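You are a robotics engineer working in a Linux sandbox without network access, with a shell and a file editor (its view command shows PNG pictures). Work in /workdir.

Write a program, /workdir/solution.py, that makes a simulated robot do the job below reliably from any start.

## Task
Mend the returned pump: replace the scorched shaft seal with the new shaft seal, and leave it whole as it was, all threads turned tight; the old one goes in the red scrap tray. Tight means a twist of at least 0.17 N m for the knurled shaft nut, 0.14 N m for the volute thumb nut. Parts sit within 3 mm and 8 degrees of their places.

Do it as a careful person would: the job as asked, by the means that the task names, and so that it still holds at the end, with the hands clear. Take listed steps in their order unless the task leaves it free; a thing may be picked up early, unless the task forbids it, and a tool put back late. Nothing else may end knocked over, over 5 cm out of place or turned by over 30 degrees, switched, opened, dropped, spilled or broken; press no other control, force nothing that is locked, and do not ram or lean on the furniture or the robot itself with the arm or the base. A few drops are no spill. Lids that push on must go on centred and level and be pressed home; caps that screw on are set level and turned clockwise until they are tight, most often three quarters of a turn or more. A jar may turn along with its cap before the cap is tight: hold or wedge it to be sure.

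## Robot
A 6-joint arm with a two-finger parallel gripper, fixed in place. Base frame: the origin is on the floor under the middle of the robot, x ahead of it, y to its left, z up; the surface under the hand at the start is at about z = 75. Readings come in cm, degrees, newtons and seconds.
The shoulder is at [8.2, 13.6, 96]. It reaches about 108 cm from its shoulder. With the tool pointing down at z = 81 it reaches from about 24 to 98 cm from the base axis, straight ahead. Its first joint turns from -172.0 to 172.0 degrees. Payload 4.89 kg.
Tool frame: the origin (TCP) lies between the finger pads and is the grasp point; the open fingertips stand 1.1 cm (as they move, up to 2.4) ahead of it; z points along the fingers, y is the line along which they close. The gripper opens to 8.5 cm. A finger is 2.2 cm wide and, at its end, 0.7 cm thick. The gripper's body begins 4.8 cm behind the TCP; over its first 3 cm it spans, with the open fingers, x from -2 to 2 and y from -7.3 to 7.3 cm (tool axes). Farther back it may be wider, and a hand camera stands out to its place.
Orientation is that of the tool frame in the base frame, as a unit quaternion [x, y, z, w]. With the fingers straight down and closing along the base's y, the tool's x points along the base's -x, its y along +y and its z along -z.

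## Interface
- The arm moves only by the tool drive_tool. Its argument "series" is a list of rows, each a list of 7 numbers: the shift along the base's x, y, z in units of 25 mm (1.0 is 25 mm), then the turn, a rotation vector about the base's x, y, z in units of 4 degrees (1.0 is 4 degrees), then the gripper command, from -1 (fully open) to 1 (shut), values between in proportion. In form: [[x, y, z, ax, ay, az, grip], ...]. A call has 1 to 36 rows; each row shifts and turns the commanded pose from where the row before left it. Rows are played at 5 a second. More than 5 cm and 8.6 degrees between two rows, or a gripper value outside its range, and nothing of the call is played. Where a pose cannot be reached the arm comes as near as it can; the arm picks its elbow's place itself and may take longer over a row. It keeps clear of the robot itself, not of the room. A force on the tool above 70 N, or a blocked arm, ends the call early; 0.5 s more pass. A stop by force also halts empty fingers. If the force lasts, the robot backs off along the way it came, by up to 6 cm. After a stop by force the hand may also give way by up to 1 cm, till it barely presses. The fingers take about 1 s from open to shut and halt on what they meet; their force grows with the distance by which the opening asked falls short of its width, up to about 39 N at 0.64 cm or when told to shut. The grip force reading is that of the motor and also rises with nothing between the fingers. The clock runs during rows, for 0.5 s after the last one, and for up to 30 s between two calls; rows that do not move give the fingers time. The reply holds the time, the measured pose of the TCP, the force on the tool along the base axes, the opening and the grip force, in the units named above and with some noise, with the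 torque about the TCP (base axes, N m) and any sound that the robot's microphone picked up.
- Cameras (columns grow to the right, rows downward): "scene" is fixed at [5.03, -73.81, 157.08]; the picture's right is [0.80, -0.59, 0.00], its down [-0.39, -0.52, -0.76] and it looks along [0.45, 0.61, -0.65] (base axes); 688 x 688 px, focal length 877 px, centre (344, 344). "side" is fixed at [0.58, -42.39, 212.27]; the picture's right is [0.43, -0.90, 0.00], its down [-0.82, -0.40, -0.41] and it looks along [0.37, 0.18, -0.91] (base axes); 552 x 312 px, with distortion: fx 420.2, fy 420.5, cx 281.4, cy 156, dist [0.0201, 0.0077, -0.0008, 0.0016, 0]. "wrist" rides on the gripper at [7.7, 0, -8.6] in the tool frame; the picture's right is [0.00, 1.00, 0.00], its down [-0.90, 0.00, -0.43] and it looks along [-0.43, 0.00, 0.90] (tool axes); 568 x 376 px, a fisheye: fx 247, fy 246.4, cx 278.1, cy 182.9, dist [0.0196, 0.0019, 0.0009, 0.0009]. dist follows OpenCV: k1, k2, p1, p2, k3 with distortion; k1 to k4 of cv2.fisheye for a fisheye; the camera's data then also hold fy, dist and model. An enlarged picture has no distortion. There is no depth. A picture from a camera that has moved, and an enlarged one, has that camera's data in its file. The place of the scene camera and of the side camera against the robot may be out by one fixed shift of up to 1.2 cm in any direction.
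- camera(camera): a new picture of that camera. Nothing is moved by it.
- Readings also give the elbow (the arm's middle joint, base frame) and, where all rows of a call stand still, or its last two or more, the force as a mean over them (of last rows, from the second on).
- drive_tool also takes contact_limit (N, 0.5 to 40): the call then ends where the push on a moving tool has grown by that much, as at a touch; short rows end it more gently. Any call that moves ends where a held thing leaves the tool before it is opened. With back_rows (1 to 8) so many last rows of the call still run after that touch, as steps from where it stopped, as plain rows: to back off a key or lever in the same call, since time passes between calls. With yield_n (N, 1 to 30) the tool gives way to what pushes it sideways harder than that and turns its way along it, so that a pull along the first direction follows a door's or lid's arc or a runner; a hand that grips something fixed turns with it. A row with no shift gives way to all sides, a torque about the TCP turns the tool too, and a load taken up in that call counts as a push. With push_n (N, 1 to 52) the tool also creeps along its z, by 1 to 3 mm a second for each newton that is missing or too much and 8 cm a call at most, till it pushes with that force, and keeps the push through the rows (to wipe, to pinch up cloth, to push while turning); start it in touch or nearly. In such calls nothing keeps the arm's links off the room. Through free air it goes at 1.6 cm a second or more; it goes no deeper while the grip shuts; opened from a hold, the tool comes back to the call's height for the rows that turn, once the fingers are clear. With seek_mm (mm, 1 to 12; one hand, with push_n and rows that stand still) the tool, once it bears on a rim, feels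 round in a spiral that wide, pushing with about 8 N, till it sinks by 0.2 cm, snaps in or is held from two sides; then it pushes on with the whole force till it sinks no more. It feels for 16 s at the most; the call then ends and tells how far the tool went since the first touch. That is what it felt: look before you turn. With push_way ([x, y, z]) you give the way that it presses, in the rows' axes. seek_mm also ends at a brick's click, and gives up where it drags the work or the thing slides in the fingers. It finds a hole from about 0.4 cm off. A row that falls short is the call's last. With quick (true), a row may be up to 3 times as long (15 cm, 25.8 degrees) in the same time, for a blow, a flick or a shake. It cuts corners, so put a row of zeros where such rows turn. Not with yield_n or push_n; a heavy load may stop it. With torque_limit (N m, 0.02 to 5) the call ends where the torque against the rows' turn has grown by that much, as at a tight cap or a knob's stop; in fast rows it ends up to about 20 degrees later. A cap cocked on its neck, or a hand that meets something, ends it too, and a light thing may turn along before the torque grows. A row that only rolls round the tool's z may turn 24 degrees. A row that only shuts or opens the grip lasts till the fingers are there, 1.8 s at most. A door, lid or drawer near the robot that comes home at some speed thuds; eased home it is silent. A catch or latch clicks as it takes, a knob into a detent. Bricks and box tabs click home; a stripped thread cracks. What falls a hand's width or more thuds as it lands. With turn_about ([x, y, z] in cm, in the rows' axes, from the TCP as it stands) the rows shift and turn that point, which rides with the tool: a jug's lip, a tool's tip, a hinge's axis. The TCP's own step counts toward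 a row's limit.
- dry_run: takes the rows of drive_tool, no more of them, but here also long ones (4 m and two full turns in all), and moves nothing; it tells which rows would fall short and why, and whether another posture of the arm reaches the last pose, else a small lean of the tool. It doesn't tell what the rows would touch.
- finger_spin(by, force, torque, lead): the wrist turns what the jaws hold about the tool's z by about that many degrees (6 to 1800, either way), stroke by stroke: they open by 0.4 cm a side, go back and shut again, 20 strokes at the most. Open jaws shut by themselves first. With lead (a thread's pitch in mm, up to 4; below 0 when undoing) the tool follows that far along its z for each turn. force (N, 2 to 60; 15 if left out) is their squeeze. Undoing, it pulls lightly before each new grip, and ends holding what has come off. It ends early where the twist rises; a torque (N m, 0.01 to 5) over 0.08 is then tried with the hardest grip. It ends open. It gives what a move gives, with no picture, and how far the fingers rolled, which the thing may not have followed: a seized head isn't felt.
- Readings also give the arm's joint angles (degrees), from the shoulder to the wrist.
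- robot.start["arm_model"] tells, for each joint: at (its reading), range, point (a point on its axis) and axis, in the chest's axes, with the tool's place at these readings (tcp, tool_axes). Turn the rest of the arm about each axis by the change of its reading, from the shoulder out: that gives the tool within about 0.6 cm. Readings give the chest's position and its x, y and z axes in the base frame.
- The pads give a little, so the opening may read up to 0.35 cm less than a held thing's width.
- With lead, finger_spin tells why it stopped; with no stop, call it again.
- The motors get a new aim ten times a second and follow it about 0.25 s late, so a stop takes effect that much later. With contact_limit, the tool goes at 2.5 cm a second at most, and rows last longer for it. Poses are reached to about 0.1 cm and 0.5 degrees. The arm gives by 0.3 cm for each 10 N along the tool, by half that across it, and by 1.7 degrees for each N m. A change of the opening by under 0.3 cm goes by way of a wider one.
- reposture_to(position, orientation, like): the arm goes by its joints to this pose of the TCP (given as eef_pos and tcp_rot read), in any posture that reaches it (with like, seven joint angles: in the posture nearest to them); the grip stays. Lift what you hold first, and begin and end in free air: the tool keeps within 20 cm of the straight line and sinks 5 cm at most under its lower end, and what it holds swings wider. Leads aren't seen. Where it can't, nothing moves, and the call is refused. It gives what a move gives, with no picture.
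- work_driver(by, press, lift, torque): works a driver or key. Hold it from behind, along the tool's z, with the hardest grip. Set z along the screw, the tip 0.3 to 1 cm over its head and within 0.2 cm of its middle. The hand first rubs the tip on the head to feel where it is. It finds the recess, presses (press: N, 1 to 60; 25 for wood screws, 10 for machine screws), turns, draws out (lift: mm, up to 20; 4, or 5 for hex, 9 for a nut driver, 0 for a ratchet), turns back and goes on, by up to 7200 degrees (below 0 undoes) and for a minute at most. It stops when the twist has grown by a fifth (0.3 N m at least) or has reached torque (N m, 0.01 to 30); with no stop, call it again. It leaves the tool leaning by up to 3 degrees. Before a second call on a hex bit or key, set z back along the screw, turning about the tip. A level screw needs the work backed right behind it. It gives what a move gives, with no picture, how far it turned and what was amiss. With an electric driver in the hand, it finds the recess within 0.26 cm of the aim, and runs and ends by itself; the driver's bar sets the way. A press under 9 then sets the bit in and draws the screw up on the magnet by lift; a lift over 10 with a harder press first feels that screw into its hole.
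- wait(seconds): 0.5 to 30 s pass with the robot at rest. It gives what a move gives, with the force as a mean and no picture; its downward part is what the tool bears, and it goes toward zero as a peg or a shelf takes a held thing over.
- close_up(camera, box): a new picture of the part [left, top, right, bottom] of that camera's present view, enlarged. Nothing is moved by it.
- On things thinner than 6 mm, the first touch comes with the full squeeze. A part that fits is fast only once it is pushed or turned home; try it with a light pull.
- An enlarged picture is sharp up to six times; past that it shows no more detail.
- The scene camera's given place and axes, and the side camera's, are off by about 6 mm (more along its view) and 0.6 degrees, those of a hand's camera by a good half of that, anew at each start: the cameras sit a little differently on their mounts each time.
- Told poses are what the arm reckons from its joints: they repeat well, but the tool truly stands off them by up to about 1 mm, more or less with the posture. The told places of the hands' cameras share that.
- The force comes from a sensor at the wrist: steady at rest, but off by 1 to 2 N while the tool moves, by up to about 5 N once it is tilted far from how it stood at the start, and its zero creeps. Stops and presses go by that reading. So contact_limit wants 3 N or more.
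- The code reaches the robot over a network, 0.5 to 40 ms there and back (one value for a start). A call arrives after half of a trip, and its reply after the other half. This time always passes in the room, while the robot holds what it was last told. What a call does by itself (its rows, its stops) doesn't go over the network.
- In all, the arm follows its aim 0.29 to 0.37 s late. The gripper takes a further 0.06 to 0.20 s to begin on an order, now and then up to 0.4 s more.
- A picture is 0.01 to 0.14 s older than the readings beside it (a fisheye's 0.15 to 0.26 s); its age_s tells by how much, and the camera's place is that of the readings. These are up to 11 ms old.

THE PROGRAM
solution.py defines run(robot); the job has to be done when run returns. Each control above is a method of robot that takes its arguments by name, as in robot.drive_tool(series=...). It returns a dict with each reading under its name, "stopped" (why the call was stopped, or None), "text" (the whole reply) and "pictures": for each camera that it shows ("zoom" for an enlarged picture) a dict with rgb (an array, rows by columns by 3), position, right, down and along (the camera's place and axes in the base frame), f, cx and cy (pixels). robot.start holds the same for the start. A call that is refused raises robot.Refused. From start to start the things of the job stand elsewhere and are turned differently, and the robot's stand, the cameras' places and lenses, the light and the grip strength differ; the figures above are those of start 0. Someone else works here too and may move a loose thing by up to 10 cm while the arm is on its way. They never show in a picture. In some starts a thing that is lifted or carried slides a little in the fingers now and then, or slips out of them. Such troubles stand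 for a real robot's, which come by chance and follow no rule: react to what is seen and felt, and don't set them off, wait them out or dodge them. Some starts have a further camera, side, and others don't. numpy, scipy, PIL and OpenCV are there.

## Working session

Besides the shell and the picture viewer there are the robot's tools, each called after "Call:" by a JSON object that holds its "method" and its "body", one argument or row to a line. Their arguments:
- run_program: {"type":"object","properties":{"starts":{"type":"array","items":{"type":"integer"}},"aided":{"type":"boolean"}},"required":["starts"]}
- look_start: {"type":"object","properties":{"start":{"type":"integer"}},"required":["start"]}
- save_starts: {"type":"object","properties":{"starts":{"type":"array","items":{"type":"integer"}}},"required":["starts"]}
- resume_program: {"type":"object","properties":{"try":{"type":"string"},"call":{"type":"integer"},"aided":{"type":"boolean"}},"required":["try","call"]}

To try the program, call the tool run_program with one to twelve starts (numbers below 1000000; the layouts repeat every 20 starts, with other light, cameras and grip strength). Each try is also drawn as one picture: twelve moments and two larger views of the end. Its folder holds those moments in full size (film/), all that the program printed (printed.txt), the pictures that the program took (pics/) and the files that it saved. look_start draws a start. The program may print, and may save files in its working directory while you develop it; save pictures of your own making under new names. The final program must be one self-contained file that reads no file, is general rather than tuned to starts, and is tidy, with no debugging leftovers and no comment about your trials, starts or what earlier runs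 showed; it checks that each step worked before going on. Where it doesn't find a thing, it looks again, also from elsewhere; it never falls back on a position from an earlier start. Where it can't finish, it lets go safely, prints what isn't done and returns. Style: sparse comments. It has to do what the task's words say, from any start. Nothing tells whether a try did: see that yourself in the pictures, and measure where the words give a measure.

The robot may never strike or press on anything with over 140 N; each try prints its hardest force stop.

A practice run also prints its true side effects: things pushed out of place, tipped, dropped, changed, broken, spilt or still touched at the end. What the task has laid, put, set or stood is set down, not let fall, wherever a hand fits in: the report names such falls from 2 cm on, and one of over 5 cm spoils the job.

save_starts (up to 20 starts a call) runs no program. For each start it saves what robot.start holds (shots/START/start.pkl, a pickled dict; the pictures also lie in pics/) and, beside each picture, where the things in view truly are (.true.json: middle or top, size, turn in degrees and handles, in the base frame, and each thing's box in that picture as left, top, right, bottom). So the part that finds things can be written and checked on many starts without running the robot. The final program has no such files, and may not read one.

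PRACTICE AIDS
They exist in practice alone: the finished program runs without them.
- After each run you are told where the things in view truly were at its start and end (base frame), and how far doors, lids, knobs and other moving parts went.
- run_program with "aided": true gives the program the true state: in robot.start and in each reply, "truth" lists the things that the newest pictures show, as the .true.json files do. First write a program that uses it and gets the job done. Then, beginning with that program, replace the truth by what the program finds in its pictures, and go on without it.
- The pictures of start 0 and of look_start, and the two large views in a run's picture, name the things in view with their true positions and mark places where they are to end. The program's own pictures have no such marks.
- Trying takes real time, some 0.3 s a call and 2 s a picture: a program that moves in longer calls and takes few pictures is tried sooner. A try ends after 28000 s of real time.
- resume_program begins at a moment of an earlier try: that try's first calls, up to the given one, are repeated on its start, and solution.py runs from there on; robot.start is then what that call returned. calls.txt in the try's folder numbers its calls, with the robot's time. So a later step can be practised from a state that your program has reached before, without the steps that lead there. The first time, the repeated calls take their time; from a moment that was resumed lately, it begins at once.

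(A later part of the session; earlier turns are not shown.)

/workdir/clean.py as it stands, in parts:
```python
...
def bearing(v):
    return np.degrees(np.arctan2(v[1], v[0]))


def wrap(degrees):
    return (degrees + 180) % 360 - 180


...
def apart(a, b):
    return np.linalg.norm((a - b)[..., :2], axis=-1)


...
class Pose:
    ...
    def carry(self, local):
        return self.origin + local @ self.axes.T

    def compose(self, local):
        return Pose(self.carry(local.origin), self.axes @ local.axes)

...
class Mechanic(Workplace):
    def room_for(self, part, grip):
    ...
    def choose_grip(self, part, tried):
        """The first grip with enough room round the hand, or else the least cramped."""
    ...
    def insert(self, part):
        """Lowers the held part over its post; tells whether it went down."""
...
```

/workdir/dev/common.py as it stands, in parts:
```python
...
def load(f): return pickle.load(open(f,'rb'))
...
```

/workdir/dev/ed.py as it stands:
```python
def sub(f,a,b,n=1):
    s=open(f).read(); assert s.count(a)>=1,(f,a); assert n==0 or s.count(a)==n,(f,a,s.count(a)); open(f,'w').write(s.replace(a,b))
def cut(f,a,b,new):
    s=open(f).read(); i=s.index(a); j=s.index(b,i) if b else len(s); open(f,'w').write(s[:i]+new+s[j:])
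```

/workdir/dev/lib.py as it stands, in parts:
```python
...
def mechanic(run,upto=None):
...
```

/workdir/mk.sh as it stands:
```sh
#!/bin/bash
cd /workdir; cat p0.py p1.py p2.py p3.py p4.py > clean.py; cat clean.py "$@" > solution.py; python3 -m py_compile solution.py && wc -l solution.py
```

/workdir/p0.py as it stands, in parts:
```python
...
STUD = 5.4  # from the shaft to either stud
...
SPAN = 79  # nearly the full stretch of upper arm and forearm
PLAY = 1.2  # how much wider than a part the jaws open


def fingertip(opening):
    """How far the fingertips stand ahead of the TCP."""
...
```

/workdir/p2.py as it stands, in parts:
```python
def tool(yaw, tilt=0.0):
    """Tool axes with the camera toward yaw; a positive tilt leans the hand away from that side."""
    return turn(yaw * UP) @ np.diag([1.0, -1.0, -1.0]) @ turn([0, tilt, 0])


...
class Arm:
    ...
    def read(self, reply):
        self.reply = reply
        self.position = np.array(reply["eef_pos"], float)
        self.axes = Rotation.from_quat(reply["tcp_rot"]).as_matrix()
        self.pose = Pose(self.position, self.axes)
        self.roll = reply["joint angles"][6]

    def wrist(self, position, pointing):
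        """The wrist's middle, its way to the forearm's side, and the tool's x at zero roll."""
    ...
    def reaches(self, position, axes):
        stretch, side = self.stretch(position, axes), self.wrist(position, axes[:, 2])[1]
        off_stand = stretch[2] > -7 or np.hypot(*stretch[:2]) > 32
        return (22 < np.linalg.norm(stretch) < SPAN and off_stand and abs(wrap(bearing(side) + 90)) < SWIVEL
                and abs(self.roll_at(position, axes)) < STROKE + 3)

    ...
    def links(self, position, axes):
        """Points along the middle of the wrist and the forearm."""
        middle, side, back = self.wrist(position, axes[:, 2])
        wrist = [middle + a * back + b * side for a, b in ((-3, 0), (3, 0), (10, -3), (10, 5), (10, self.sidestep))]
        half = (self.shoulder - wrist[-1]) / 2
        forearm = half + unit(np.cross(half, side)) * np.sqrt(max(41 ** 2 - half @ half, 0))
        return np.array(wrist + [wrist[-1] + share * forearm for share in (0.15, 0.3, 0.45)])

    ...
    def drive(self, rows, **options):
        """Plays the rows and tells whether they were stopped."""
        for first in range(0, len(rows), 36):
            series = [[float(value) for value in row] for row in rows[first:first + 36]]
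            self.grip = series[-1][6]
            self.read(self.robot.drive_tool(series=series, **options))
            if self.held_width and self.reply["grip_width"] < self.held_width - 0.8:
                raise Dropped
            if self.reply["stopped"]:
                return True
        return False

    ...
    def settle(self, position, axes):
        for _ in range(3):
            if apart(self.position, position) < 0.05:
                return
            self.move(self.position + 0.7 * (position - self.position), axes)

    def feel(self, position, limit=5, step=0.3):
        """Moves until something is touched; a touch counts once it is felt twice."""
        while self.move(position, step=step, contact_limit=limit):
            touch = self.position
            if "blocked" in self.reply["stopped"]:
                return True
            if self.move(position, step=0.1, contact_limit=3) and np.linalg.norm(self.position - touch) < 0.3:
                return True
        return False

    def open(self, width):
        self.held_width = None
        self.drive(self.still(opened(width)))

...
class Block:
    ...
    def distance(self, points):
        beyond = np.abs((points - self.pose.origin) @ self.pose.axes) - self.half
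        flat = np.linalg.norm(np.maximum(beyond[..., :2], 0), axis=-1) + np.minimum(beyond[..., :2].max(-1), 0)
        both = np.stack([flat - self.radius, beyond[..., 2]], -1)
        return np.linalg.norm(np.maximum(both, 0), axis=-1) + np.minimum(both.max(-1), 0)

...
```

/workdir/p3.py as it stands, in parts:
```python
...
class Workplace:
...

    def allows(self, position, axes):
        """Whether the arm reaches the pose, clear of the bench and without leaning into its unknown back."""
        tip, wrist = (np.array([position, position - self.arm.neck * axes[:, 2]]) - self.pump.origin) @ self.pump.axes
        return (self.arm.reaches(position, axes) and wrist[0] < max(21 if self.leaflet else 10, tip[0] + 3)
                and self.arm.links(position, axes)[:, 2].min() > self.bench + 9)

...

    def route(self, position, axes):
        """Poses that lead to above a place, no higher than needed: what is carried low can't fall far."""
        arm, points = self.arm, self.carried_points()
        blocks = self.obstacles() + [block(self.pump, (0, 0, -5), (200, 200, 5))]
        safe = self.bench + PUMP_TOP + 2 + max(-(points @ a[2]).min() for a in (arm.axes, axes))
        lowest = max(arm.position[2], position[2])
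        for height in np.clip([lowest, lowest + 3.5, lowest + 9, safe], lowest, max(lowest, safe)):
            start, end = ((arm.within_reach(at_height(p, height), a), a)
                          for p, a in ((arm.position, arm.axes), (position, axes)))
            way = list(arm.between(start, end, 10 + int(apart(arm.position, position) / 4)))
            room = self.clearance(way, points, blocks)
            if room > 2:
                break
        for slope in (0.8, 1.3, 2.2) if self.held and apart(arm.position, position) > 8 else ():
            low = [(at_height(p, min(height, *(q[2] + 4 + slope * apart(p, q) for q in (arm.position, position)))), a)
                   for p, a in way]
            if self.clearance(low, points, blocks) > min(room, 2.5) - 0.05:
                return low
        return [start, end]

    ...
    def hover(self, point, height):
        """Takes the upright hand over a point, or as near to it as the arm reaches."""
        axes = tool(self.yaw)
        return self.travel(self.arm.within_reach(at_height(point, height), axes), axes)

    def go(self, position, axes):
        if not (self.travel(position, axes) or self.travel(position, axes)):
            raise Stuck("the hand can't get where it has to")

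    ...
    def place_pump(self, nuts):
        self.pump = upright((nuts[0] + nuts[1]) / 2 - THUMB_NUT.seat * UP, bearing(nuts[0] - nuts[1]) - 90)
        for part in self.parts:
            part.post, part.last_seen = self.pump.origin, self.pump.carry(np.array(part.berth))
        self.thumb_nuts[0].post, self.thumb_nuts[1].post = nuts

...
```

```bash
cd /workdir && python3 - <<'E'
import sys; sys.path.insert(0,'dev')
from ed import *
sub('p0.py','''PLAY = 1.2  # how much wider than a part the jaws open
''','''PLAY = 1.2  # how much wider than a part the jaws open
BACK = 21  # how far behind the pump the wrist may go
LINK_RADII = np.array([5.5, 5.5, 5.5, 6, 6.7, 6.9, 5.5, 5.5, 5.5])
''')
sub('p2.py','''        self.roll = reply["joint angles"][6]
''','''        self.roll = reply["joint angles"][6]
        self.obstructed = "leant on" in reply["text"] or "was blocked" in reply["text"]
''')
sub('p2.py','''        """Points along the middle of the wrist and the forearm."""
        middle, side, back = self.wrist(position, axes[:, 2])
        wrist = [middle + a * back + b * side for a, b in ((-3, 0), (3, 0), (10, -3), (10, 5), (10, self.sidestep))]
''','''        """The middles of the balls of LINK_RADII that enclose the wrist and the forearm."""
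        middle, side, back = self.wrist(position, axes[:, 2])
        wrist = [middle + a * back + b * side
                 for a, b in ((-3, 0), (3, 0), (10, -3), (10, 4), (10, 10), (10, self.sidestep))]
''')
sub('p2.py','''            if self.reply["stopped"]:
                return True
''','''            if self.reply["stopped"] or self.obstructed:
                return True
''')
sub('p2.py','''            if apart(self.position, position) < 0.05:
''','''            if apart(self.position, position) < 0.05 or self.obstructed:
''')
sub('p2.py','''            if "blocked" in self.reply["stopped"]:
''','''            if self.obstructed:
''')
cut('p3.py','''    def allows(self, position, axes):''','''    def route(self''','''    def depth(self, point):
        return (point - self.pump.origin) @ self.pump.axes[:, 0]

    def allows(self, position, axes):
        """Whether the arm reaches the pose, clear of the bench and without leaning into its unknown back."""
        return (self.arm.reaches(position, axes) and self.arm.links(position, axes)[:, 2].min() > self.bench + 9
                and self.depth(position - self.arm.neck * axes[:, 2]) < (BACK if self.leaflet else BACK / 2))

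    def clearance(self, poses, points, blocks):
        hand = np.vstack([position + points @ axes.T for position, axes in poses])
        links = np.array([self.arm.links(*pose) for pose in poses])
        return min(min(b.distance(hand).min(), 2 * (b.distance(links) - LINK_RADII).min()) for b in blocks)

''')
sub('p3.py','''        """Takes the upright hand over a point, or as near to it as the arm reaches."""
        axes = tool(self.yaw)
''','''        """Takes the upright hand over a point, or as near to it as the arm may go."""
        point, axes = point - max(self.depth(point) - BACK, 0) * self.pump.axes[:, 0], tool(self.yaw)
''')
E
./mk.sh; cd dev; cat > t28.py <<'E'
from lib import *
from cover import fast_choose
for i in range(20):
    st=pickle.load(open(f'/workdir/shots/{i}/start.pkl','rb'))
    m=Mechanic(types.SimpleNamespace(start=st))
    run=[r.split('/')[-2] for r in sorted(glob.glob('/workdir/runs/02[1-8]*/log.txt')) if int(r.split('start')[1].split('/')[0])%20==i and 'examine [new seal' in open(r).read()]
    if not run: print(i,'none'); continue
    run=run[-1]; m=mechanic(run,60)
    m.place_pump([m.pump.carry(np.array([0,s*STUD,21.7])) for s in (1,-1)])
    for p in m.parts: p.fitted=False
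    s=m.new_seal
    if not s.pose: print(i,'no seal'); continue
    g=m.choose_grip(s,[]); p=s.pose.compose(g.tool)
    print(i,run,'seal',((s.pose.origin-m.pump.origin)@m.pump.axes)[:2].round(1),'leaflet',m.leaflet and ((m.leaflet.origin-m.pump.origin)@m.pump.axes)[:2].round(1),f'room {m.room_for(s,g):.2f} gain{g.gain} yaw{wrap(bearing(p.axes[:,0])-m.yaw):.0f} tx{np.degrees(np.arcsin(p.axes[2,0])):.0f}')
E
export OMP_NUM_THREADS=1 OPENBLAS_NUM_THREADS=1; python3 t28.py; python3 cover.py . thumb seal | awk '/cases/ || / -9.00/ || $(NF-6) < -0.05'
```

```text
1576 solution.py
0 025_start160 seal [ 0.2 17.8] leaflet [15.2 17.5] room 4.63 gain2 yaw0 tx0
1 026_start301 seal [ 4.7 13.5] leaflet [17.1 18.8] room 1.80 gain2 yaw0 tx0
2 025_start162 seal [ 6.5 16.6] leaflet [16.7 22. ] room 4.42 gain2 yaw0 tx0
3 026_start303 seal [-2.6 11.3] leaflet [17.6 17.6] room 0.99 gain0 yaw45 tx7
4 025_start164 seal [-3.7 18.6] leaflet [11.3 21.9] room 5.48 gain2 yaw0 tx0
5 026_start305 seal [-2.2 12. ] leaflet [14.4 21.9] room 0.74 gain2 yaw-15 tx0
6 026_start306 seal [ 0.  18.4] leaflet [ 8.4 17.9] room 5.22 gain2 yaw0 tx0
7 025_start167 seal [ 1.3 19.2] leaflet [14.5 12.3] room 5.98 gain2 yaw0 tx0
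8 026_start308 seal [-14.8   5.2] leaflet [13.4 12.9] room 5.01 gain2 yaw0 tx0
9 026_start309 seal [ 6.9 16.6] leaflet [15.9 14.8] room 4.48 gain2 yaw0 tx0
10 025_start170 seal [ 1.3 15.5] leaflet [12.3 13.5] room 2.29 gain2 yaw0 tx0
11 025_start151 seal [ 4.1 15.1] leaflet [13.8 23.2] room 2.19 gain2 yaw0 tx0
12 026_start312 seal [15.3 -5.4] leaflet [14.8 23.9] room 1.09 gain0 yaw30 tx8
13 026_start313 seal [-11.6   5.3] leaflet [14.2 21.5] room 3.02 gain2 yaw0 tx0
14 026_start314 seal [10.4 10.2] leaflet [18.7 19.1] room 2.17 gain0 yaw0 tx15
15 025_start155 seal [ 6.7 14.5] leaflet [18.  17.7] room 2.74 gain2 yaw0 tx0
16 026_start316 seal [ 0.2 24.2] leaflet [19.3 14.7] room 11.02 gain2 yaw0 tx0
17 028_start417 seal [10.4  9.9] leaflet [17.1 11.3] room 1.51 gain0 yaw0 tx15
18 026_start318 seal [ 0.8 11.6] leaflet [15.2 15.2] room 0.70 gain0 yaw15 tx7
19 026_start319 seal [-1.8 18.4] leaflet [16.3 12.2] room 5.19 gain2 yaw0 tx0
thumb back -0.45 inv -0.14 gain0 w2.2 yaw-180 tx-15 ty0 0.7s
thumb back -0.45 diag -0.15 gain0 w1.7 yaw-45 tx30 ty0 0.8s
thumb back 0 par -0.69 gain0 w1.7 yaw-180 tx-15 ty0 0.5s
thumb back 0 par2 -0.69 gain0 w1.7 yaw-180 tx-15 ty0 0.5s
thumb back 0 diag -0.53 gain0 w1.7 yaw-45 tx15 ty0 1.8s
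thumb back 0.45 inv -0.15 gain0 w2.2 yaw-180 tx-22 ty0 1.2s
thumb back 0.9 inv -0.14 gain0 w2.2 yaw-165 tx0 ty0 1.8s
thumb back 0.9 par -0.36 gain0 w1.7 yaw-180 tx0 ty0 0.8s
thumb back 0.9 par2 -0.36 gain0 w1.7 yaw-180 tx0 ty0 0.7s
thumb left 0.5 diag -0.10 gain1 w2.2 yaw-41 tx-14 ty-15 0.4s
thumb front 0.5 inv -0.09 gain0 w2.2 yaw150 tx38 ty0 0.8s
thumb right 0.5 diag -0.06 gain0 w2.2 yaw-43 tx7 ty15 0.4s
thumb plate 60 par -0.39 gain0 w1.7 yaw-120 tx-30 ty0 0.5s
seal plate 60 par -0.10 gain0 w1.8 yaw-120 tx-30 ty0 0.4s
236 cases; 29 below 0.1; 190 below 0.5
```

```bash
cd /workdir && ./mk.sh dev/tail.py dev/stress.py
```

```text
1687 solution.py
```

Call:
{"method": "run_program", "body": {
  "starts": [174,176,178,179,181,183,185,186,188,189,192,197],
  "aided": true
}}

```text
start 174: the program ran to its end; ended at 1888 s after 1093 calls; force stops 0; side effects: sr seal old was dropped, not set down; sr impeller was dropped, not set down; sr volute was dropped, not set down; scorched shaft seal was let fall 14 cm into its place; picture: runs/032_start174/film.png
truly, at the start (base frame, cm): new shaft seal middle [42.1, -46.1, 75.9], turned -179.0 degrees; pump volute middle [26.8, -45.2, 94.1], turned -135.0 degrees; volute thumb nut middle [31.4, -42.2, 95.8], turned -135.0 degrees; volute thumb nut middle [23.7, -49.8, 95.8], turned -135.0 degrees; red scrap tray top [18.4, -66.5, 75.4], turned -135.0 degrees
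truly, at the end (base frame, cm): new shaft seal middle [27.6, -46.0, 91.9], turned -21.0 degrees; pump volute middle [26.8, -45.2, 94.1], turned -135.0 degrees; volute thumb nut middle [31.4, -42.2, 95.8], turned -175.0 degrees; volute thumb nut middle [23.7, -49.8, 95.8], turned -80.0 degrees; scorched shaft seal middle [18.3, -66.4, 76.3], turned -135.0 degrees; red scrap tray top [18.4, -66.5, 75.4], turned -135.0 degrees; red scrap tray middle [18.4, -66.5, 76.7], turned -135.0 degrees
Done: the pump has its new seal and all three nuts are tight.

start 176: the program ran to its end; ended at 1795 s after 1041 calls; force stops 0; side effects: none; picture: runs/032_start176/film.png
truly, at the start (base frame, cm): new shaft seal middle [41.3, -39.6, 75.9], turned 89.0 degrees; pump volute middle [23.2, -55.8, 94.1], turned -135.0 degrees; volute thumb nut middle [27.8, -52.8, 95.8], turned -135.0 degrees; volute thumb nut middle [20.2, -60.4, 95.8], turned -135.0 degrees; red scrap tray top [14.8, -77.1, 75.4], turned -135.0 degrees
truly, at the end (base frame, cm): new shaft seal middle [24.0, -56.5, 91.9], turned 75.0 degrees; pump volute middle [23.2, -55.8, 94.1], turned -135.0 degrees; volute thumb nut middle [27.8, -52.8, 95.8], turned -124.0 degrees; volute thumb nut middle [20.2, -60.4, 95.8], turned -180.0 degrees; scorched shaft seal middle [14.7, -77.1, 76.3], turned -123.0 degrees; red scrap tray top [14.8, -77.1, 75.4], turned -135.0 degrees; red scrap tray middle [14.8, -77.1, 76.7], turned -135.0 degrees; leaflet middle [55.4, -65.3, 88.3], turned -127.0 degrees
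Done: the pump has its new seal and all three nuts are tight.

start 178: the program ran to its end; ended at 1739 s after 982 calls; force stops 0; side effects: none; picture: runs/032_start178/film.png
truly, at the start (base frame, cm): new shaft seal middle [25.7, -56.0, 75.9], turned -59.0 degrees; pump volute middle [16.2, -62.8, 94.1], turned -135.0 degrees; volute thumb nut middle [20.8, -59.8, 95.8], turned -135.0 degrees; volute thumb nut middle [13.2, -67.5, 95.8], turned -135.0 degrees; red scrap tray top [7.8, -84.1, 75.4], turned -135.0 degrees
truly, at the end (base frame, cm): new shaft seal middle [16.9, -63.6, 91.9], turned -58.0 degrees; pump volute middle [16.2, -62.8, 94.1], turned -135.0 degrees; volute thumb nut middle [20.8, -59.8, 95.8], turned -142.0 degrees; volute thumb nut middle [13.2, -67.5, 95.8], turned -103.0 degrees; scorched shaft seal middle [7.7, -84.1, 76.3], turned -135.0 degrees; red scrap tray top [7.8, -84.1, 75.4], turned -135.0 degrees; red scrap tray middle [7.8, -84.1, 76.7], turned -135.0 degrees; leaflet middle [45.3, -69.8, 88.3], turned -134.0 degrees
Done: the pump has its new seal and all three nuts are tight.

start 179: the program ran to its end; ended at 1331 s after 798 calls; force stops 0; side effects: sr seal old was dropped, not set down; scorched shaft seal was let fall 18 cm into its place; picture: runs/032_start179/film.png
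truly, at the start (base frame, cm): new shaft seal middle [46.3, -45.8, 75.9], turned -42.0 degrees; pump volute middle [33.8, -59.3, 94.1], turned -135.0 degrees; knurled shaft nut middle [34.6, -60.1, 95.4], turned -135.0 degrees; volute thumb nut middle [38.5, -56.3, 95.8], turned -135.0 degrees; volute thumb nut middle [30.8, -63.9, 95.8], turned -135.0 degrees; red scrap tray top [24.2, -70.4, 75.4], turned -22.0 degrees
truly, at the end (base frame, cm): new shaft seal middle [34.6, -60.1, 91.9], turned -43.0 degrees; pump volute middle [33.8, -59.3, 94.1], turned -135.0 degrees; knurled shaft nut middle [34.6, -60.1, 95.4], turned -143.0 degrees; volute thumb nut middle [38.5, -56.3, 95.8], turned -159.0 degrees; volute thumb nut middle [30.8, -63.9, 95.8], turned -144.0 degrees; scorched shaft seal middle [24.0, -70.3, 76.3], turned 135.0 degrees; red scrap tray top [24.2, -70.4, 75.4], turned -22.0 degrees; red scrap tray middle [24.2, -70.4, 76.7], turned -22.0 degrees; leaflet middle [60.8, -70.0, 88.3], turned -140.0 degrees
Done: the pump has its new seal and all three nuts are tight.

start 181: the program ran to its end; ended at 820 s after 465 calls; force stops 0; side effects: none; picture: runs/032_start181/film.png
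truly, at the start (base frame, cm): new shaft seal middle [36.9, -57.4, 75.9], turned -169.0 degrees; pump volute middle [23.2, -62.8, 94.1], turned -135.0 degrees; knurled shaft nut middle [24.0, -63.6, 95.4], turned -135.0 degrees; volute thumb nut middle [27.8, -59.8, 95.8], turned -135.0 degrees; volute thumb nut middle [20.2, -67.5, 95.8], turned -135.0 degrees; red scrap tray top [14.8, -84.1, 75.4], turned -135.0 degrees
truly, at the end (base frame, cm): new shaft seal middle [24.0, -63.6, 91.9], turned -167.0 degrees; open impeller middle [40.0, -132.1, 77.8], turned 101.0 degrees; pump volute middle [41.6, -38.8, 78.1], turned -135.0 degrees; knurled shaft nut middle [31.1, -48.1, 75.8], turned 151.0 degrees; volute thumb nut middle [51.0, -31.2, 75.8], turned -114.0 degrees; volute thumb nut middle [56.6, -36.8, 75.8], turned -105.0 degrees; scorched shaft seal middle [14.8, -84.1, 76.3], turned -13.0 degrees; red scrap tray top [14.8, -84.3, 75.4], turned -135.0 degrees
Stopped: the impeller was not found. Not done: fit the impeller; fit the shaft nut; tighten the shaft nut; fit the volute; fit the left thumb nut; fit the right thumb nut; tighten the thumb nuts.

start 183: the program ran to its end; ended at 1096 s after 478 calls; force stops 0; side effects: sr seal old was dropped, not set down; scorched shaft seal was let fall 18 cm into its place; picture: runs/032_start183/film.png
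truly, at the start (base frame, cm): new shaft seal middle [26.6, -43.2, 75.9], turned -17.0 degrees; pump volute middle [19.7, -52.2, 94.1], turned -135.0 degrees; volute thumb nut middle [24.3, -49.2, 95.8], turned -135.0 degrees; volute thumb nut middle [16.7, -56.9, 95.8], turned -135.0 degrees; red scrap tray top [11.3, -73.5, 75.4], turned -135.0 degrees; red scrap tray middle [11.3, -73.5, 76.7], turned -135.0 degrees
truly, at the end (base frame, cm): new shaft seal middle [26.6, -43.2, 75.9], turned -17.0 degrees; open impeller middle [36.0, -43.1, 75.9], turned -124.0 degrees; pump volute middle [38.1, -28.1, 78.1], turned -135.0 degrees; knurled shaft nut middle [26.2, -36.0, 75.8], turned -123.0 degrees; volute thumb nut middle [47.4, -20.4, 75.8], turned -94.0 degrees; volute thumb nut middle [53.0, -26.2, 75.8], turned -102.0 degrees; scorched shaft seal middle [13.1, -69.3, 76.3], turned -134.0 degrees; red scrap tray top [11.3, -73.5, 75.4], turned -135.0 degrees; red scrap tray middle [11.3, -73.5, 76.7], turned -135.0 degrees
Stopped: the scorched seal could not be picked up. Not done: put the scorched seal in the scrap tray; fit the new seal; fit the impeller; fit the shaft nut; tighten the shaft nut; fit the volute; fit the left thumb nut; fit the right thumb nut; tighten the thumb nuts.

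start 185: the program ran to its end; ended at 1785 s after 958 calls; force stops 0; side effects: none; picture: runs/032_start185/film.png
truly, at the start (base frame, cm): new shaft seal middle [27.4, -42.9, 75.9], turned 175.0 degrees; pump volute middle [19.7, -52.2, 94.1], turned -135.0 degrees; knurled shaft nut middle [20.5, -53.0, 95.4], turned -135.0 degrees; volute thumb nut middle [24.3, -49.2, 95.8], turned -135.0 degrees; volute thumb nut middle [16.7, -56.9, 95.8], turned -135.0 degrees; red scrap tray top [11.3, -73.5, 75.4], turned -135.0 degrees
truly, at the end (base frame, cm): new shaft seal middle [20.5, -53.1, 91.9], turned -172.0 degrees; pump volute middle [19.7, -52.2, 94.1], turned -135.0 degrees; knurled shaft nut middle [20.5, -53.0, 95.4], turned -133.0 degrees; volute thumb nut middle [24.3, -49.2, 95.8], turned -146.0 degrees; volute thumb nut middle [16.7, -56.9, 95.8], turned -127.0 degrees; scorched shaft seal middle [11.3, -73.6, 76.3], turned -136.0 degrees; red scrap tray top [11.3, -73.5, 75.4], turned -135.0 degrees; red scrap tray middle [11.3, -73.5, 76.7], turned -135.0 degrees; leaflet middle [52.2, -55.0, 88.3], turned -139.0 degrees
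Done: the pump has its new seal and all three nuts are tight.

start 186: the program ran to its end; ended at 1464 s after 865 calls; force stops 0; side effects: none; picture: runs/032_start186/film.png
truly, at the start (base frame, cm): new shaft seal middle [33.6, -40.0, 75.9], turned -139.0 degrees; pump volute middle [19.7, -52.2, 94.1], turned -135.0 degrees; knurled shaft nut middle [20.5, -53.0, 95.4], turned -135.0 degrees; volute thumb nut middle [24.3, -49.2, 95.8], turned -135.0 degrees; volute thumb nut middle [16.7, -56.9, 95.8], turned -135.0 degrees; red scrap tray top [11.3, -73.5, 75.4], turned -135.0 degrees
truly, at the end (base frame, cm): new shaft seal middle [20.5, -53.0, 91.9], turned -140.0 degrees; pump volute middle [19.7, -52.2, 94.1], turned -136.0 degrees; knurled shaft nut middle [20.5, -53.0, 95.4], turned -144.0 degrees; volute thumb nut middle [24.3, -49.2, 95.8], turned -51.0 degrees; volute thumb nut middle [16.7, -56.9, 95.8], turned -128.0 degrees; scorched shaft seal middle [11.2, -73.5, 76.3], turned 153.0 degrees; red scrap tray top [11.3, -73.5, 75.4], turned -135.0 degrees; red scrap tray middle [11.3, -73.5, 76.7], turned -135.0 degrees; leaflet middle [46.3, -51.9, 88.3], turned -130.0 degrees
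Done: the pump has its new seal and all three nuts are tight.

start 188: the program ran to its end; ended at 402 s after 206 calls; force stops 0; side effects: sr volute on the floor; picture: runs/032_start188/film.png
truly, at the start (base frame, cm): new shaft seal middle [17.3, -42.4, 75.9], turned -141.0 degrees; pump volute middle [23.2, -55.8, 94.1], turned -135.0 degrees; knurled shaft nut middle [24.0, -56.6, 95.4], turned -135.0 degrees; volute thumb nut middle [27.9, -52.8, 95.8], turned -135.0 degrees; volute thumb nut middle [20.2, -60.4, 95.8], turned -135.0 degrees; red scrap tray top [14.8, -77.1, 75.4], turned -135.0 degrees
truly, at the end (base frame, cm): new shaft seal middle [17.3, -42.4, 75.9], turned -141.0 degrees; open impeller middle [24.0, -56.6, 93.7], turned -135.0 degrees; pump volute middle [29.2, -4.5, 3.0], turned -49.0 degrees; knurled shaft nut middle [24.0, -56.6, 95.4], turned -135.0 degrees; volute thumb nut middle [51.0, -24.1, 75.8], turned -111.0 degrees; volute thumb nut middle [56.6, -29.8, 75.8], turned -105.0 degrees; scorched shaft seal middle [24.0, -56.6, 91.9], turned -135.0 degrees; red scrap tray top [14.8, -77.1, 75.4], turned -135.0 degrees
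Stopped: the volute was not found. Not done: take off the volute; take off the shaft nut; take off the impeller; put the scorched seal in the scrap tray; fit the new seal; fit the impeller; fit the shaft nut; tighten the shaft nut; fit the volute; fit the left thumb nut; fit the right thumb nut; tighten the thumb nuts.

start 189: the program ran to its end; ended at 477 s after 226 calls; force stops 0; side effects: none; picture: runs/032_start189/film.png
truly, at the start (base frame, cm): new shaft seal middle [33.5, -56.8, 75.9], turned 22.0 degrees; pump volute middle [16.1, -62.8, 94.1], turned -135.0 degrees; knurled shaft nut middle [17.0, -63.6, 95.4], turned -135.0 degrees; volute thumb nut middle [20.8, -59.8, 95.8], turned -135.0 degrees; volute thumb nut middle [13.1, -67.5, 95.8], turned -135.0 degrees; red scrap tray top [7.8, -84.1, 75.4], turned -135.0 degrees; leaflet middle [45.3, -70.8, 88.3], turned -133.0 degrees
truly, at the end (base frame, cm): new shaft seal middle [33.5, -56.8, 75.9], turned 22.0 degrees; open impeller middle [17.0, -63.6, 93.7], turned -135.0 degrees; pump volute middle [22.0, -58.6, 93.0], turned 148.0 degrees; knurled shaft nut middle [17.0, -63.6, 95.4], turned -135.0 degrees; volute thumb nut middle [43.9, -31.2, 75.8], turned -106.0 degrees; volute thumb nut middle [49.5, -36.9, 75.8], turned -27.0 degrees; red scrap tray top [7.8, -84.1, 75.4], turned -135.0 degrees; leaflet middle [45.3, -70.8, 88.3], turned -133.0 degrees
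Stopped: the volute could not be set down. Not done: take off the volute; take off the shaft nut; take off the impeller; put the scorched seal in the scrap tray; fit the new seal; fit the impeller; fit the shaft nut; tighten the shaft nut; fit the volute; fit the left thumb nut; fit the right thumb nut; tighten the thumb nuts.

start 192: the program ran to its end; ended at 1052 s after 604 calls; force stops 0; side effects: sr volute on the floor; sr seal old was dropped, not set down; scorched shaft seal was let fall 17 cm into its place; picture: runs/032_start192/film.png
truly, at the start (base frame, cm): new shaft seal middle [34.5, -81.9, 75.9], turned 75.0 degrees; pump volute middle [26.7, -66.4, 94.1], turned -135.0 degrees; knurled shaft nut middle [27.6, -67.2, 95.4], turned -135.0 degrees; volute thumb nut middle [31.4, -63.4, 95.8], turned -135.0 degrees; volute thumb nut middle [23.7, -71.0, 95.8], turned -135.0 degrees; red scrap tray top [18.4, -87.7, 75.4], turned -135.0 degrees
truly, at the end (base frame, cm): new shaft seal middle [27.6, -67.2, 91.9], turned 80.0 degrees; open impeller middle [27.6, -67.2, 93.7], turned -137.0 degrees; pump volute middle [27.0, -5.6, 3.8], turned -147.0 degrees; knurled shaft nut middle [27.6, -67.2, 95.4], turned -142.0 degrees; volute thumb nut middle [54.3, -34.5, 75.8], turned -118.0 degrees; volute thumb nut middle [60.0, -40.2, 75.8], turned -98.0 degrees; scorched shaft seal middle [18.4, -87.7, 76.3], turned -60.0 degrees; red scrap tray top [18.4, -87.7, 75.4], turned -135.0 degrees
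Stopped: the volute was not found. Not done: fit the volute; fit the left thumb nut; fit the right thumb nut; tighten the thumb nuts.

start 197: the program ran to its end; ended at 1458 s after 871 calls; force stops 0; side effects: none; picture: runs/032_start197/film.png
truly, at the start (base frame, cm): new shaft seal middle [34.8, -53.4, 75.9], turned -144.0 degrees; pump volute middle [19.7, -52.2, 94.1], turned -135.0 degrees; volute thumb nut middle [24.3, -49.2, 95.8], turned -135.0 degrees; volute thumb nut middle [16.7, -56.9, 95.8], turned -135.0 degrees; red scrap tray top [11.3, -73.5, 75.4], turned -135.0 degrees; red scrap tray middle [11.3, -73.5, 76.7], turned -135.0 degrees
truly, at the end (base frame, cm): new shaft seal middle [20.5, -53.0, 91.9], turned 11.0 degrees; pump volute middle [19.7, -52.2, 94.1], turned -135.0 degrees; volute thumb nut middle [24.3, -49.2, 95.8], turned -144.0 degrees; volute thumb nut middle [16.7, -56.9, 95.8], turned -127.0 degrees; scorched shaft seal middle [11.2, -73.4, 76.3], turned -123.0 degrees; red scrap tray top [11.3, -73.5, 75.4], turned -135.0 degrees; red scrap tray middle [11.3, -73.5, 76.7], turned -135.0 degrees; leaflet middle [46.1, -64.4, 88.3], turned -142.0 degrees
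Done: the pump has its new seal and all three nuts are tight.
```

```bash
cd /workdir; for s in 174 176 178 179 181 183 185 186 188 189 192 197; do echo "$s forced $(grep -c FORCED runs/032_start$s/log.txt) left $(grep -c 'left the tool' runs/032_start$s/log.txt) leant $(grep -c leant runs/032_start$s/moves.txt) maxF $(python3 - <<E
import re,numpy as np
print(max(np.linalg.norm(eval(re.search(r'F=(\[.*?\])',l)[1])) for l in open('runs/032_start$s/moves.txt')).round(0))
E
)"; done; echo; grep -A22 "FORCED scorched" runs/032_start179/log.txt | sed 's/  */ /g' | cut -c1-170; echo ------183; grep -A24 "FORCED scorched" runs/032_start183/log.txt | sed 's/  */ /g' | cut -c1-170
```

```text
174 forced 10 left 0 leant 0 maxF 5.0
176 forced 6 left 2 leant 0 maxF 6.0
178 forced 7 left 0 leant 0 maxF 6.0
179 forced 4 left 0 leant 0 maxF 5.0
181 forced 4 left 1 leant 0 maxF 5.0
183 forced 5 left 1 leant 0 maxF 5.0
185 forced 7 left 0 leant 0 maxF 6.0
186 forced 7 left 1 leant 0 maxF 5.0
188 forced 2 left 0 leant 0 maxF 4.0
189 forced 2 left 0 leant 0 maxF 6.0
192 forced 6 left 0 leant 0 maxF 6.0
197 forced 5 left 0 leant 0 maxF 6.0

 !! FORCED scorched seal 259 463.6 [24.09, -70.28, 90.02] [ -0. -15. 15.]
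 try_to_scrap [scorched seal] RAISED Dropped 
 [478 c268 p47] on_post [scorched seal] -> None 
 [482 c271 p49] examine [scorched seal [ 23.98 -70.32 75.42] 1.5805] -> P([ 24.07 -70.31 77.22] z=[0. 0. 1.] yaw=0.0 fit=0.72) 
 [482 c271 p49] locate [scorched seal] -> None 
 [482 c271 p49] choose_grip [scorched seal []] -> G(gain2 w2.6 ang0 o[-0. -0. 0.84] relR(135,0)) 
 [488 c274 p50] examine [scorched seal [ 24.07 -70.31 75.42]] -> P([ 24.12 -70.4 77.22] z=[0. 0. 1.] yaw=0.0 fit=0.74) 
 [488 c274 p50] stayed [scorched seal] -> True 
 [497 c281 p51] look_in_hand [] -> None P([-0.04 0.01 0.8 ] z=[ 0. 0. -1.] yaw=135.0 fit=0.59) TRUE d=[0.04 0.04 0.02] tilt=0
 [497 c281 p51] close_on [scorched seal P([ 24.12 -70.4 77.22] z=[0. 0. 1.] yaw=0.0 fit=0.74) 2.6] -> True 
 [497 c281 p51] pick [scorched seal] -> G(gain2 w2.6 ang0 o[-0. -0. 0.84] relR(135,0)) 
 [497 c281 p51] fetch [scorched seal] -> None 
 [503 c285 p53] look_in_hand [] -> None P([-0.03 -0. 0.8 ] z=[-0. -0. -1.] yaw=135.0 fit=0.62) TRUE d=[0.01 0.01 0.04] tilt=0
 [510 c290 p54] examine [scorched seal [ 24.05 -70.31 75.42] 1.5] -> P([ 24.04 -70.29 77.22] z=[0. 0. 1.] yaw=0.0 fit=0.71) 
 [510 c290 p54] set_down [[ 24.09 -70.28 75.02] R(90,0)] -> True 
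 [517 c294 p56] examine [scorched seal [ 24.04 -70.29 75.42]] -> P([ 24.01 -70.24 77.22] z=[0. 0. 1.] yaw=0.0 fit=0.77) 
 [517 c294 p56] locate [scorched seal] -> None 
[517 c294 p56] try_to_scrap [scorched seal] -> True 
 [523 c296 p57] examine [new seal [ 46.29 -45.77 75.02]] -> P([ 46.27 -45.78 76.82] z=[0. 0. 1.] yaw=0.0 fit=0.66) 
 [523 c296 p57] locate [new seal] -> None 
 [523 c296 p57] choose_grip [new seal []] -> G(gain2 w2.6 ang0 o[-0. -0. 0.84] relR(0,0)) 
 [529 c299 p58] examine [new seal [ 46.27 -45.78 75.02]] -> P([ 46.3 -45.84 76.82] z=[0. 0. 1.] yaw=0.0 fit=0.72) 
 [529 c299 p58] stayed [new seal] -> True 
------183
 !! FORCED scorched seal 391 776.0 [12.41, -70.72, 93.52] [ 7. -18. 18.]
 try_to_scrap [scorched seal] RAISED Dropped 
 [791 c400 p73] on_post [scorched seal] -> None 
 [795 c403 p75] examine [scorched seal [ 13.07 -69.44 75.46] 1.5805] -> P([ 13.15 -69.31 77.26] z=[0. 0. 1.] yaw=0.0 fit=0.65) 
 [795 c403 p75] locate [scorched seal] -> None 
 [795 c403 p75] choose_grip [scorched seal []] -> G(gain2 w2.6 ang0 o[-0. -0. 0.84] relR(45,0)) 
 [823 c405 p75] stayed [scorched seal] -> True 
 [833 c411 p76] examine [scorched seal [ 13.15 -69.31 75.46]] -> P([ 13.15 -69.3 77.26] z=[0. 0. 1.] yaw=0.0 fit=0.69) 
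 [833 c411 p76] locate [scorched seal] -> None 
 [833 c411 p76] choose_grip [scorched seal [R(45,0)]] -> G(gain2 w2.6 ang0 o[-0. -0. 0.84] relR(-135,0)) 
 [856 c414 p77] examine [scorched seal [ 13.15 -69.3 75.46]] -> P([ 13.14 -69.3 77.26] z=[0. 0. 1.] yaw=0.0 fit=0.68) 
 [856 c414 p77] stayed [scorched seal] -> True 
 [868 c420 p78] examine [scorched seal [ 13.14 -69.3 75.46]] -> P([ 13.16 -69.29 77.26] z=[0. 0. 1.] yaw=0.0 fit=0.69) 
 [868 c420 p78] locate [scorched seal] -> None 
 [868 c420 p78] choose_grip [scorched seal [R(45,0) R(-135,0)]] -> G(gain0 w2.6 ang15 o[-0.36 -0.36 0.98] relR(45,15)) 
 [894 c423 p79] examine [scorched seal [ 13.16 -69.29 75.46]] -> P([ 13.09 -69.32 77.26] z=[0. 0. 1.] yaw=0.0 fit=0.68) 
 [894 c423 p79] stayed [scorched seal] -> True 
 [905 c429 p80] examine [scorched seal [ 13.09 -69.32 75.46]] -> P([ 13.17 -69.3 77.26] z=[0. 0. 1.] yaw=0.0 fit=0.68) 
 [905 c429 p80] locate [scorched seal] -> None 
 [905 c429 p80] choose_grip [scorched seal [R(45,0) R(-135,0) R(45,15)]] -> G(gain0 w2.6 ang30 o[-0.41 -0.41 1.01] relR(45,30)) 
 [932 c432 p81] examine [scorched seal [ 13.17 -69.3 75.46]] -> P([ 13.09 -69.3 77.26] z=[0. 0. 1.] yaw=0.0 fit=0.77) 
 [932 c432 p81] stayed [scorched seal] -> True 
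 [944 c438 p82] examine [scorched seal [ 13.09 -69.3 75.46]] -> P([ 13.17 -69.27 77.26] z=[0. 0. 1.] yaw=0.0 fit=0.69) 
 [944 c438 p82] locate [scorched seal] -> None 
 [944 c438 p82] choose_grip [scorched seal [R(45,0) R(-135,0) R(45,15) R(45,30)]] -> G(gain0 w2.6 ang15 o[-0.36 -0.36 0.98] relR(-135,-15)) 
```

```bash
cd /workdir && echo ------189; grep -A40 "FORCED volute" runs/032_start189/log.txt | sed 's/  */ /g' | cut -c1-200; for s in 188 192; do echo -----$s; grep -A2 "FORCED volute" runs/032_start$s/log.txt | sed 's/  */ /g' | cut -c1-170; done; echo ----181;  grep -A2 "FORCED impeller" runs/032_start181/log.txt | sed 's/  */ /g' | cut -c1-170
```

```text
------189
 !! FORCED volute 174 299.4 [21.34, -57.97, 105.95] [-1. 7. 31.]
 set_down [[ 35.39 -39.64 74.99] R(135,0)] RAISED Dropped 
 try_to_remove [volute] RAISED Dropped 
 [314 c183 p35] on_post [volute] -> None 
 [318 c186 p37] examine [volute [ 24.09 -58.59 74.99] 3.8710000000000004] -> None 
 [341 c189 p39] examine [volute [ 23.91 -54.99 74.99] 3.8710000000000004] -> None 
 [341 c190 p40] examine [volute [ 29.91 -61.44 74.99] 3.8710000000000004] -> None 
 [402 c196 p43] locate [volute] -> None 
 [402 c196 p43] choose_grip [volute []] -> G(gain2 w4.4 ang0 o[-0. -0. 0.5] relR(0,0)) 
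 [438 c198 p43] stayed [volute] -> True 
 [448 c206 p44] look_in_hand [] -> None P([-0.23 0. 0.82] z=[-0. -0.01 -1. ] yaw=-150.2 fit=0.26) TRUE d=[ 1.18 0.54 -0.34] tilt=61
 [448 c206 p44] close_on [volute P([ 24.37 -58.07 94.99] z=[0.76 0.43 0.48] yaw=-82.8 fit=0.58) 4.4] -> True 
 [448 c206 p44] pick [volute] -> G(gain2 w4.4 ang0 o[-0. -0. 0.5] relR(0,0)) 
 [448 c206 p44] fetch [volute] -> None 
 [448 c206 p44] free_spot [None []] -> [[ 35.39 -39.64 74.99] R(165,0)] 
 [451 c208 p44] set_down [[ 35.39 -39.64 74.99] R(165,0)] -> False 
 [451 c208 p44] free_spot [None [[ 35.39 -39.64 74.99]]] -> [[ 25.48 -46.71 74.99] R(165,0)] 
 [454 c210 p44] set_down [[ 25.48 -46.71 74.99] R(165,0)] -> False 
 [454 c210 p44] free_spot [None [[ 35.39 -39.64 74.99] [ 25.48 -46.71 74.99]]] -> [[ 52.36 -22.68 74.99] R(165,0)] 
 [457 c212 p44] set_down [[ 52.36 -22.68 74.99] R(165,0)] -> False 
 [457 c212 p44] free_spot [None [[ 35.39 -39.64 74.99] [ 25.48 -46.71 74.99] [ 52.36 -22.68 74.99]]] -> [[ 60.85 -31.17 74.99] R(165,0)] 
 [460 c214 p44] set_down [[ 60.85 -31.17 74.99] R(165,0)] -> False 
 try_to_remove [volute] RAISED Stuck the volute could not be set down
[460 c214 p44] free_spot [None []] -> [[ 35.39 -39.64 74.99] R(165,0)] 
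[463 c216 p44] set_down [[ 35.39 -39.64 74.99] R(165,0)] -> False 
[463 c216 p44] free_spot [None [[ 35.39 -39.64 74.99]]] -> [[ 25.48 -46.71 74.99] R(165,0)] 
[466 c218 p44] set_down [[ 25.48 -46.71 74.99] R(165,0)] -> False 
[466 c218 p44] free_spot [None [[ 35.39 -39.64 74.99] [ 25.48 -46.71 74.99]]] -> [[ 52.36 -22.68 74.99] R(165,0)] 
[469 c220 p44] set_down [[ 52.36 -22.68 74.99] R(165,0)] -> False 
[469 c220 p44] free_spot [None [[ 35.39 -39.64 74.99] [ 25.48 -46.71 74.99] [ 52.36 -22.68 74.99]]] -> [[ 60.85 -31.17 74.99] R(165,0)] 
[472 c222 p44] set_down [[ 60.85 -31.17 74.99] R(165,0)] -> False 
-----188
 !! FORCED volute 171 305.5 [31.66, -46.6, 105.78] [-2. 12. 31.]
 !! 172 307.6 [31.61, -46.62, 105.79] ['heard: thud, thud']
 set_down [[ 42.48 -32.55 74.89] R(135,0)] RAISED Dropped 
-----192
 !! FORCED volute 172 298.4 [46.01, -43.03, 85.24] [-4. 30. 10.]
 set_down [[ 45.85 -43.04 75.02] R(135,0)] RAISED Dropped 
 try_to_remove [volute] RAISED Dropped 
--
 !! FORCED volute 567 951.9 [30.85, -62.91, 105.92] [-1. 5. 31.]
 !! 568 953.9 [30.87, -62.9, 105.92] ['heard: thud']
 insert [volute] RAISED Dropped 
----181
 !! FORCED impeller 296 532.7 [45.09, -53.77, 80.15] [ 8. 22. 5.]
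 set_down [[ 45.16 -53.84 74.97] R(135,0)] RAISED Dropped 
 try_to_remove [impeller] RAISED Dropped 
--
 !! FORCED impeller 430 750.8 [25.37, -63.07, 102.81] [ 1. 1. 28.]
 insert [impeller] RAISED Dropped 
 try_to_fit [impeller] RAISED Dropped 
```

```bash
cd /workdir && sed -n '/^c20[0-9] /p;/^c21[0-2] /p;/^c22[2-6] /p' runs/032_start189/moves.txt | cut -c1-300; grep -n "FORCED impeller 430" -A14 runs/032_start181/log.txt | sed 's/  */ /g' | cut -c1-150; ls runs/032_start189/pics/*.png | tail -5
```

```text
c200 t=442.1 n=13 {'contact_limit': 5} p=[25.24, -57.51, 95.53] q7=2.7 F=[-0.3, -0.5, -0.9] Tz=-0.12 w=5.65 []
c201 t=442.9 n=1 {} p=[25.25, -57.63, 95.55] q7=2.6 F=[0.0, -0.9, -1.0] Tz=-0.18 w=5.65 []
c202 t=443.8 n=1 {} p=[25.33, -57.52, 95.63] q7=2.9 F=[-0.3, -0.8, -1.5] Tz=-0.16 w=5.65 []
c203 t=444.7 n=1 {} p=[25.24, -57.55, 95.61] q7=2.7 F=[-0.2, -0.6, -1.2] Tz=-0.15 w=5.65 []
c204 t=446.0 n=3 {'contact_limit': 5} p=[24.79, -57.86, 95.16] q7=1.6 F=[-0.1, -0.5, -0.7] Tz=-0.13 w=5.65 []
c205 t=448.1 n=2 {} p=[24.75, -57.87, 95.35] q7=2.0 F=[-0.6, -0.3, 3.3] Tz=-0.17 w=4.35 []
c207 t=450.1 n=22 {'contact_limit': 10} p=[24.79, -57.78, 95.57] q7=2.0 F=[1.3, -0.3, -3.2] Tz=-0.15 w=4.35 ['stopped in row 4: the force on the tool changed by as much as was asked; the commanded pose now lies on the ro']
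c208 t=451.3 n=36 {'contact_limit': 3} p=[24.81, -57.83, 95.56] q7=2.4 F=[0.6, -0.1, -2.6] Tz=-0.16 w=4.35 ['stopped in row 3: the force on the tool changed by as much as was asked; the commanded pose now lies on the ro']
c209 t=452.9 n=22 {'contact_limit': 10} p=[24.84, -57.76, 95.62] q7=2.2 F=[2.0, -0.1, -4.6] Tz=-0.11 w=4.35 ['stopped in row 3: the force on the tool changed by as much as was asked; the commanded pose now lies on the ro']
c210 t=454.1 n=36 {'contact_limit': 3} p=[24.84, -57.81, 95.61] q7=2.4 F=[0.5, 0.5, -3.7] Tz=-0.1 w=4.35 ['stopped in row 3: the force on the tool changed by as much as was asked; the commanded pose now lies on the ro']
c211 t=455.9 n=22 {'contact_limit': 10} p=[24.84, -57.8, 95.63] q7=2.2 F=[1.8, -0.3, -3.1] Tz=-0.15 w=4.35 ['stopped in row 3: the force on the tool changed by as much as was asked; the commanded pose now lies on the ro']
c212 t=457.2 n=36 {'contact_limit': 3} p=[24.84, -57.78, 95.59] q7=2.1 F=[0.8, -0.4, -3.4] Tz=-0.14 w=4.35 ['stopped in row 3: the force on the tool changed by as much as was asked; the commanded pose now lies on the ro']
c222 t=472.0 n=36 {'contact_limit': 3} p=[24.9, -57.81, 95.73] q7=1.5 F=[1.2, 0.4, -3.5] Tz=-0.12 w=4.35 ['stopped in row 3: the force on the tool changed by as much as was asked; the commanded pose now lies on the ro']
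c223 t=473.3 n=1 {} p=[24.8, -57.81, 95.76] q7=1.4 F=[-0.7, -0.5, -1.3] Tz=-0.09 w=5.65 []
c224 t=475.2 n=6 {} p=[31.22, -54.18, 99.9] q7=15.9 F=[-0.8, -0.7, -1.5] Tz=-0.11 w=5.65 []
c225 t=476.0 n=1 {} p=[31.22, -54.18, 99.9] q7=16.0 F=[-0.7, -0.9, -1.5] Tz=-0.14 w=5.65 []
c226 t=477.3 n=3 {} p=[31.25, -54.17, 111.03] q7=15.9 F=[-0.7, -0.3, -1.0] Tz=-0.09 w=5.65 []
181: !! FORCED impeller 430 750.8 [25.37, -63.07, 102.81] [ 1. 1. 28.]
182- insert [impeller] RAISED Dropped 
183- try_to_fit [impeller] RAISED Dropped 
184- [764 c439 p95] on_post [impeller] -> None 
185- locate [impeller] RAISED Stuck the impeller was not found
186- fetch [impeller] RAISED Stuck the impeller was not found
187- try_to_fit [impeller] RAISED Stuck the impeller was not found
runs/032_start189/pics/227_zoom.png
runs/032_start189/pics/231_zoom.png
runs/032_start189/pics/233_zoom.png
runs/032_start189/pics/235_zoom.png
runs/032_start189/pics/246_zoom.png
```

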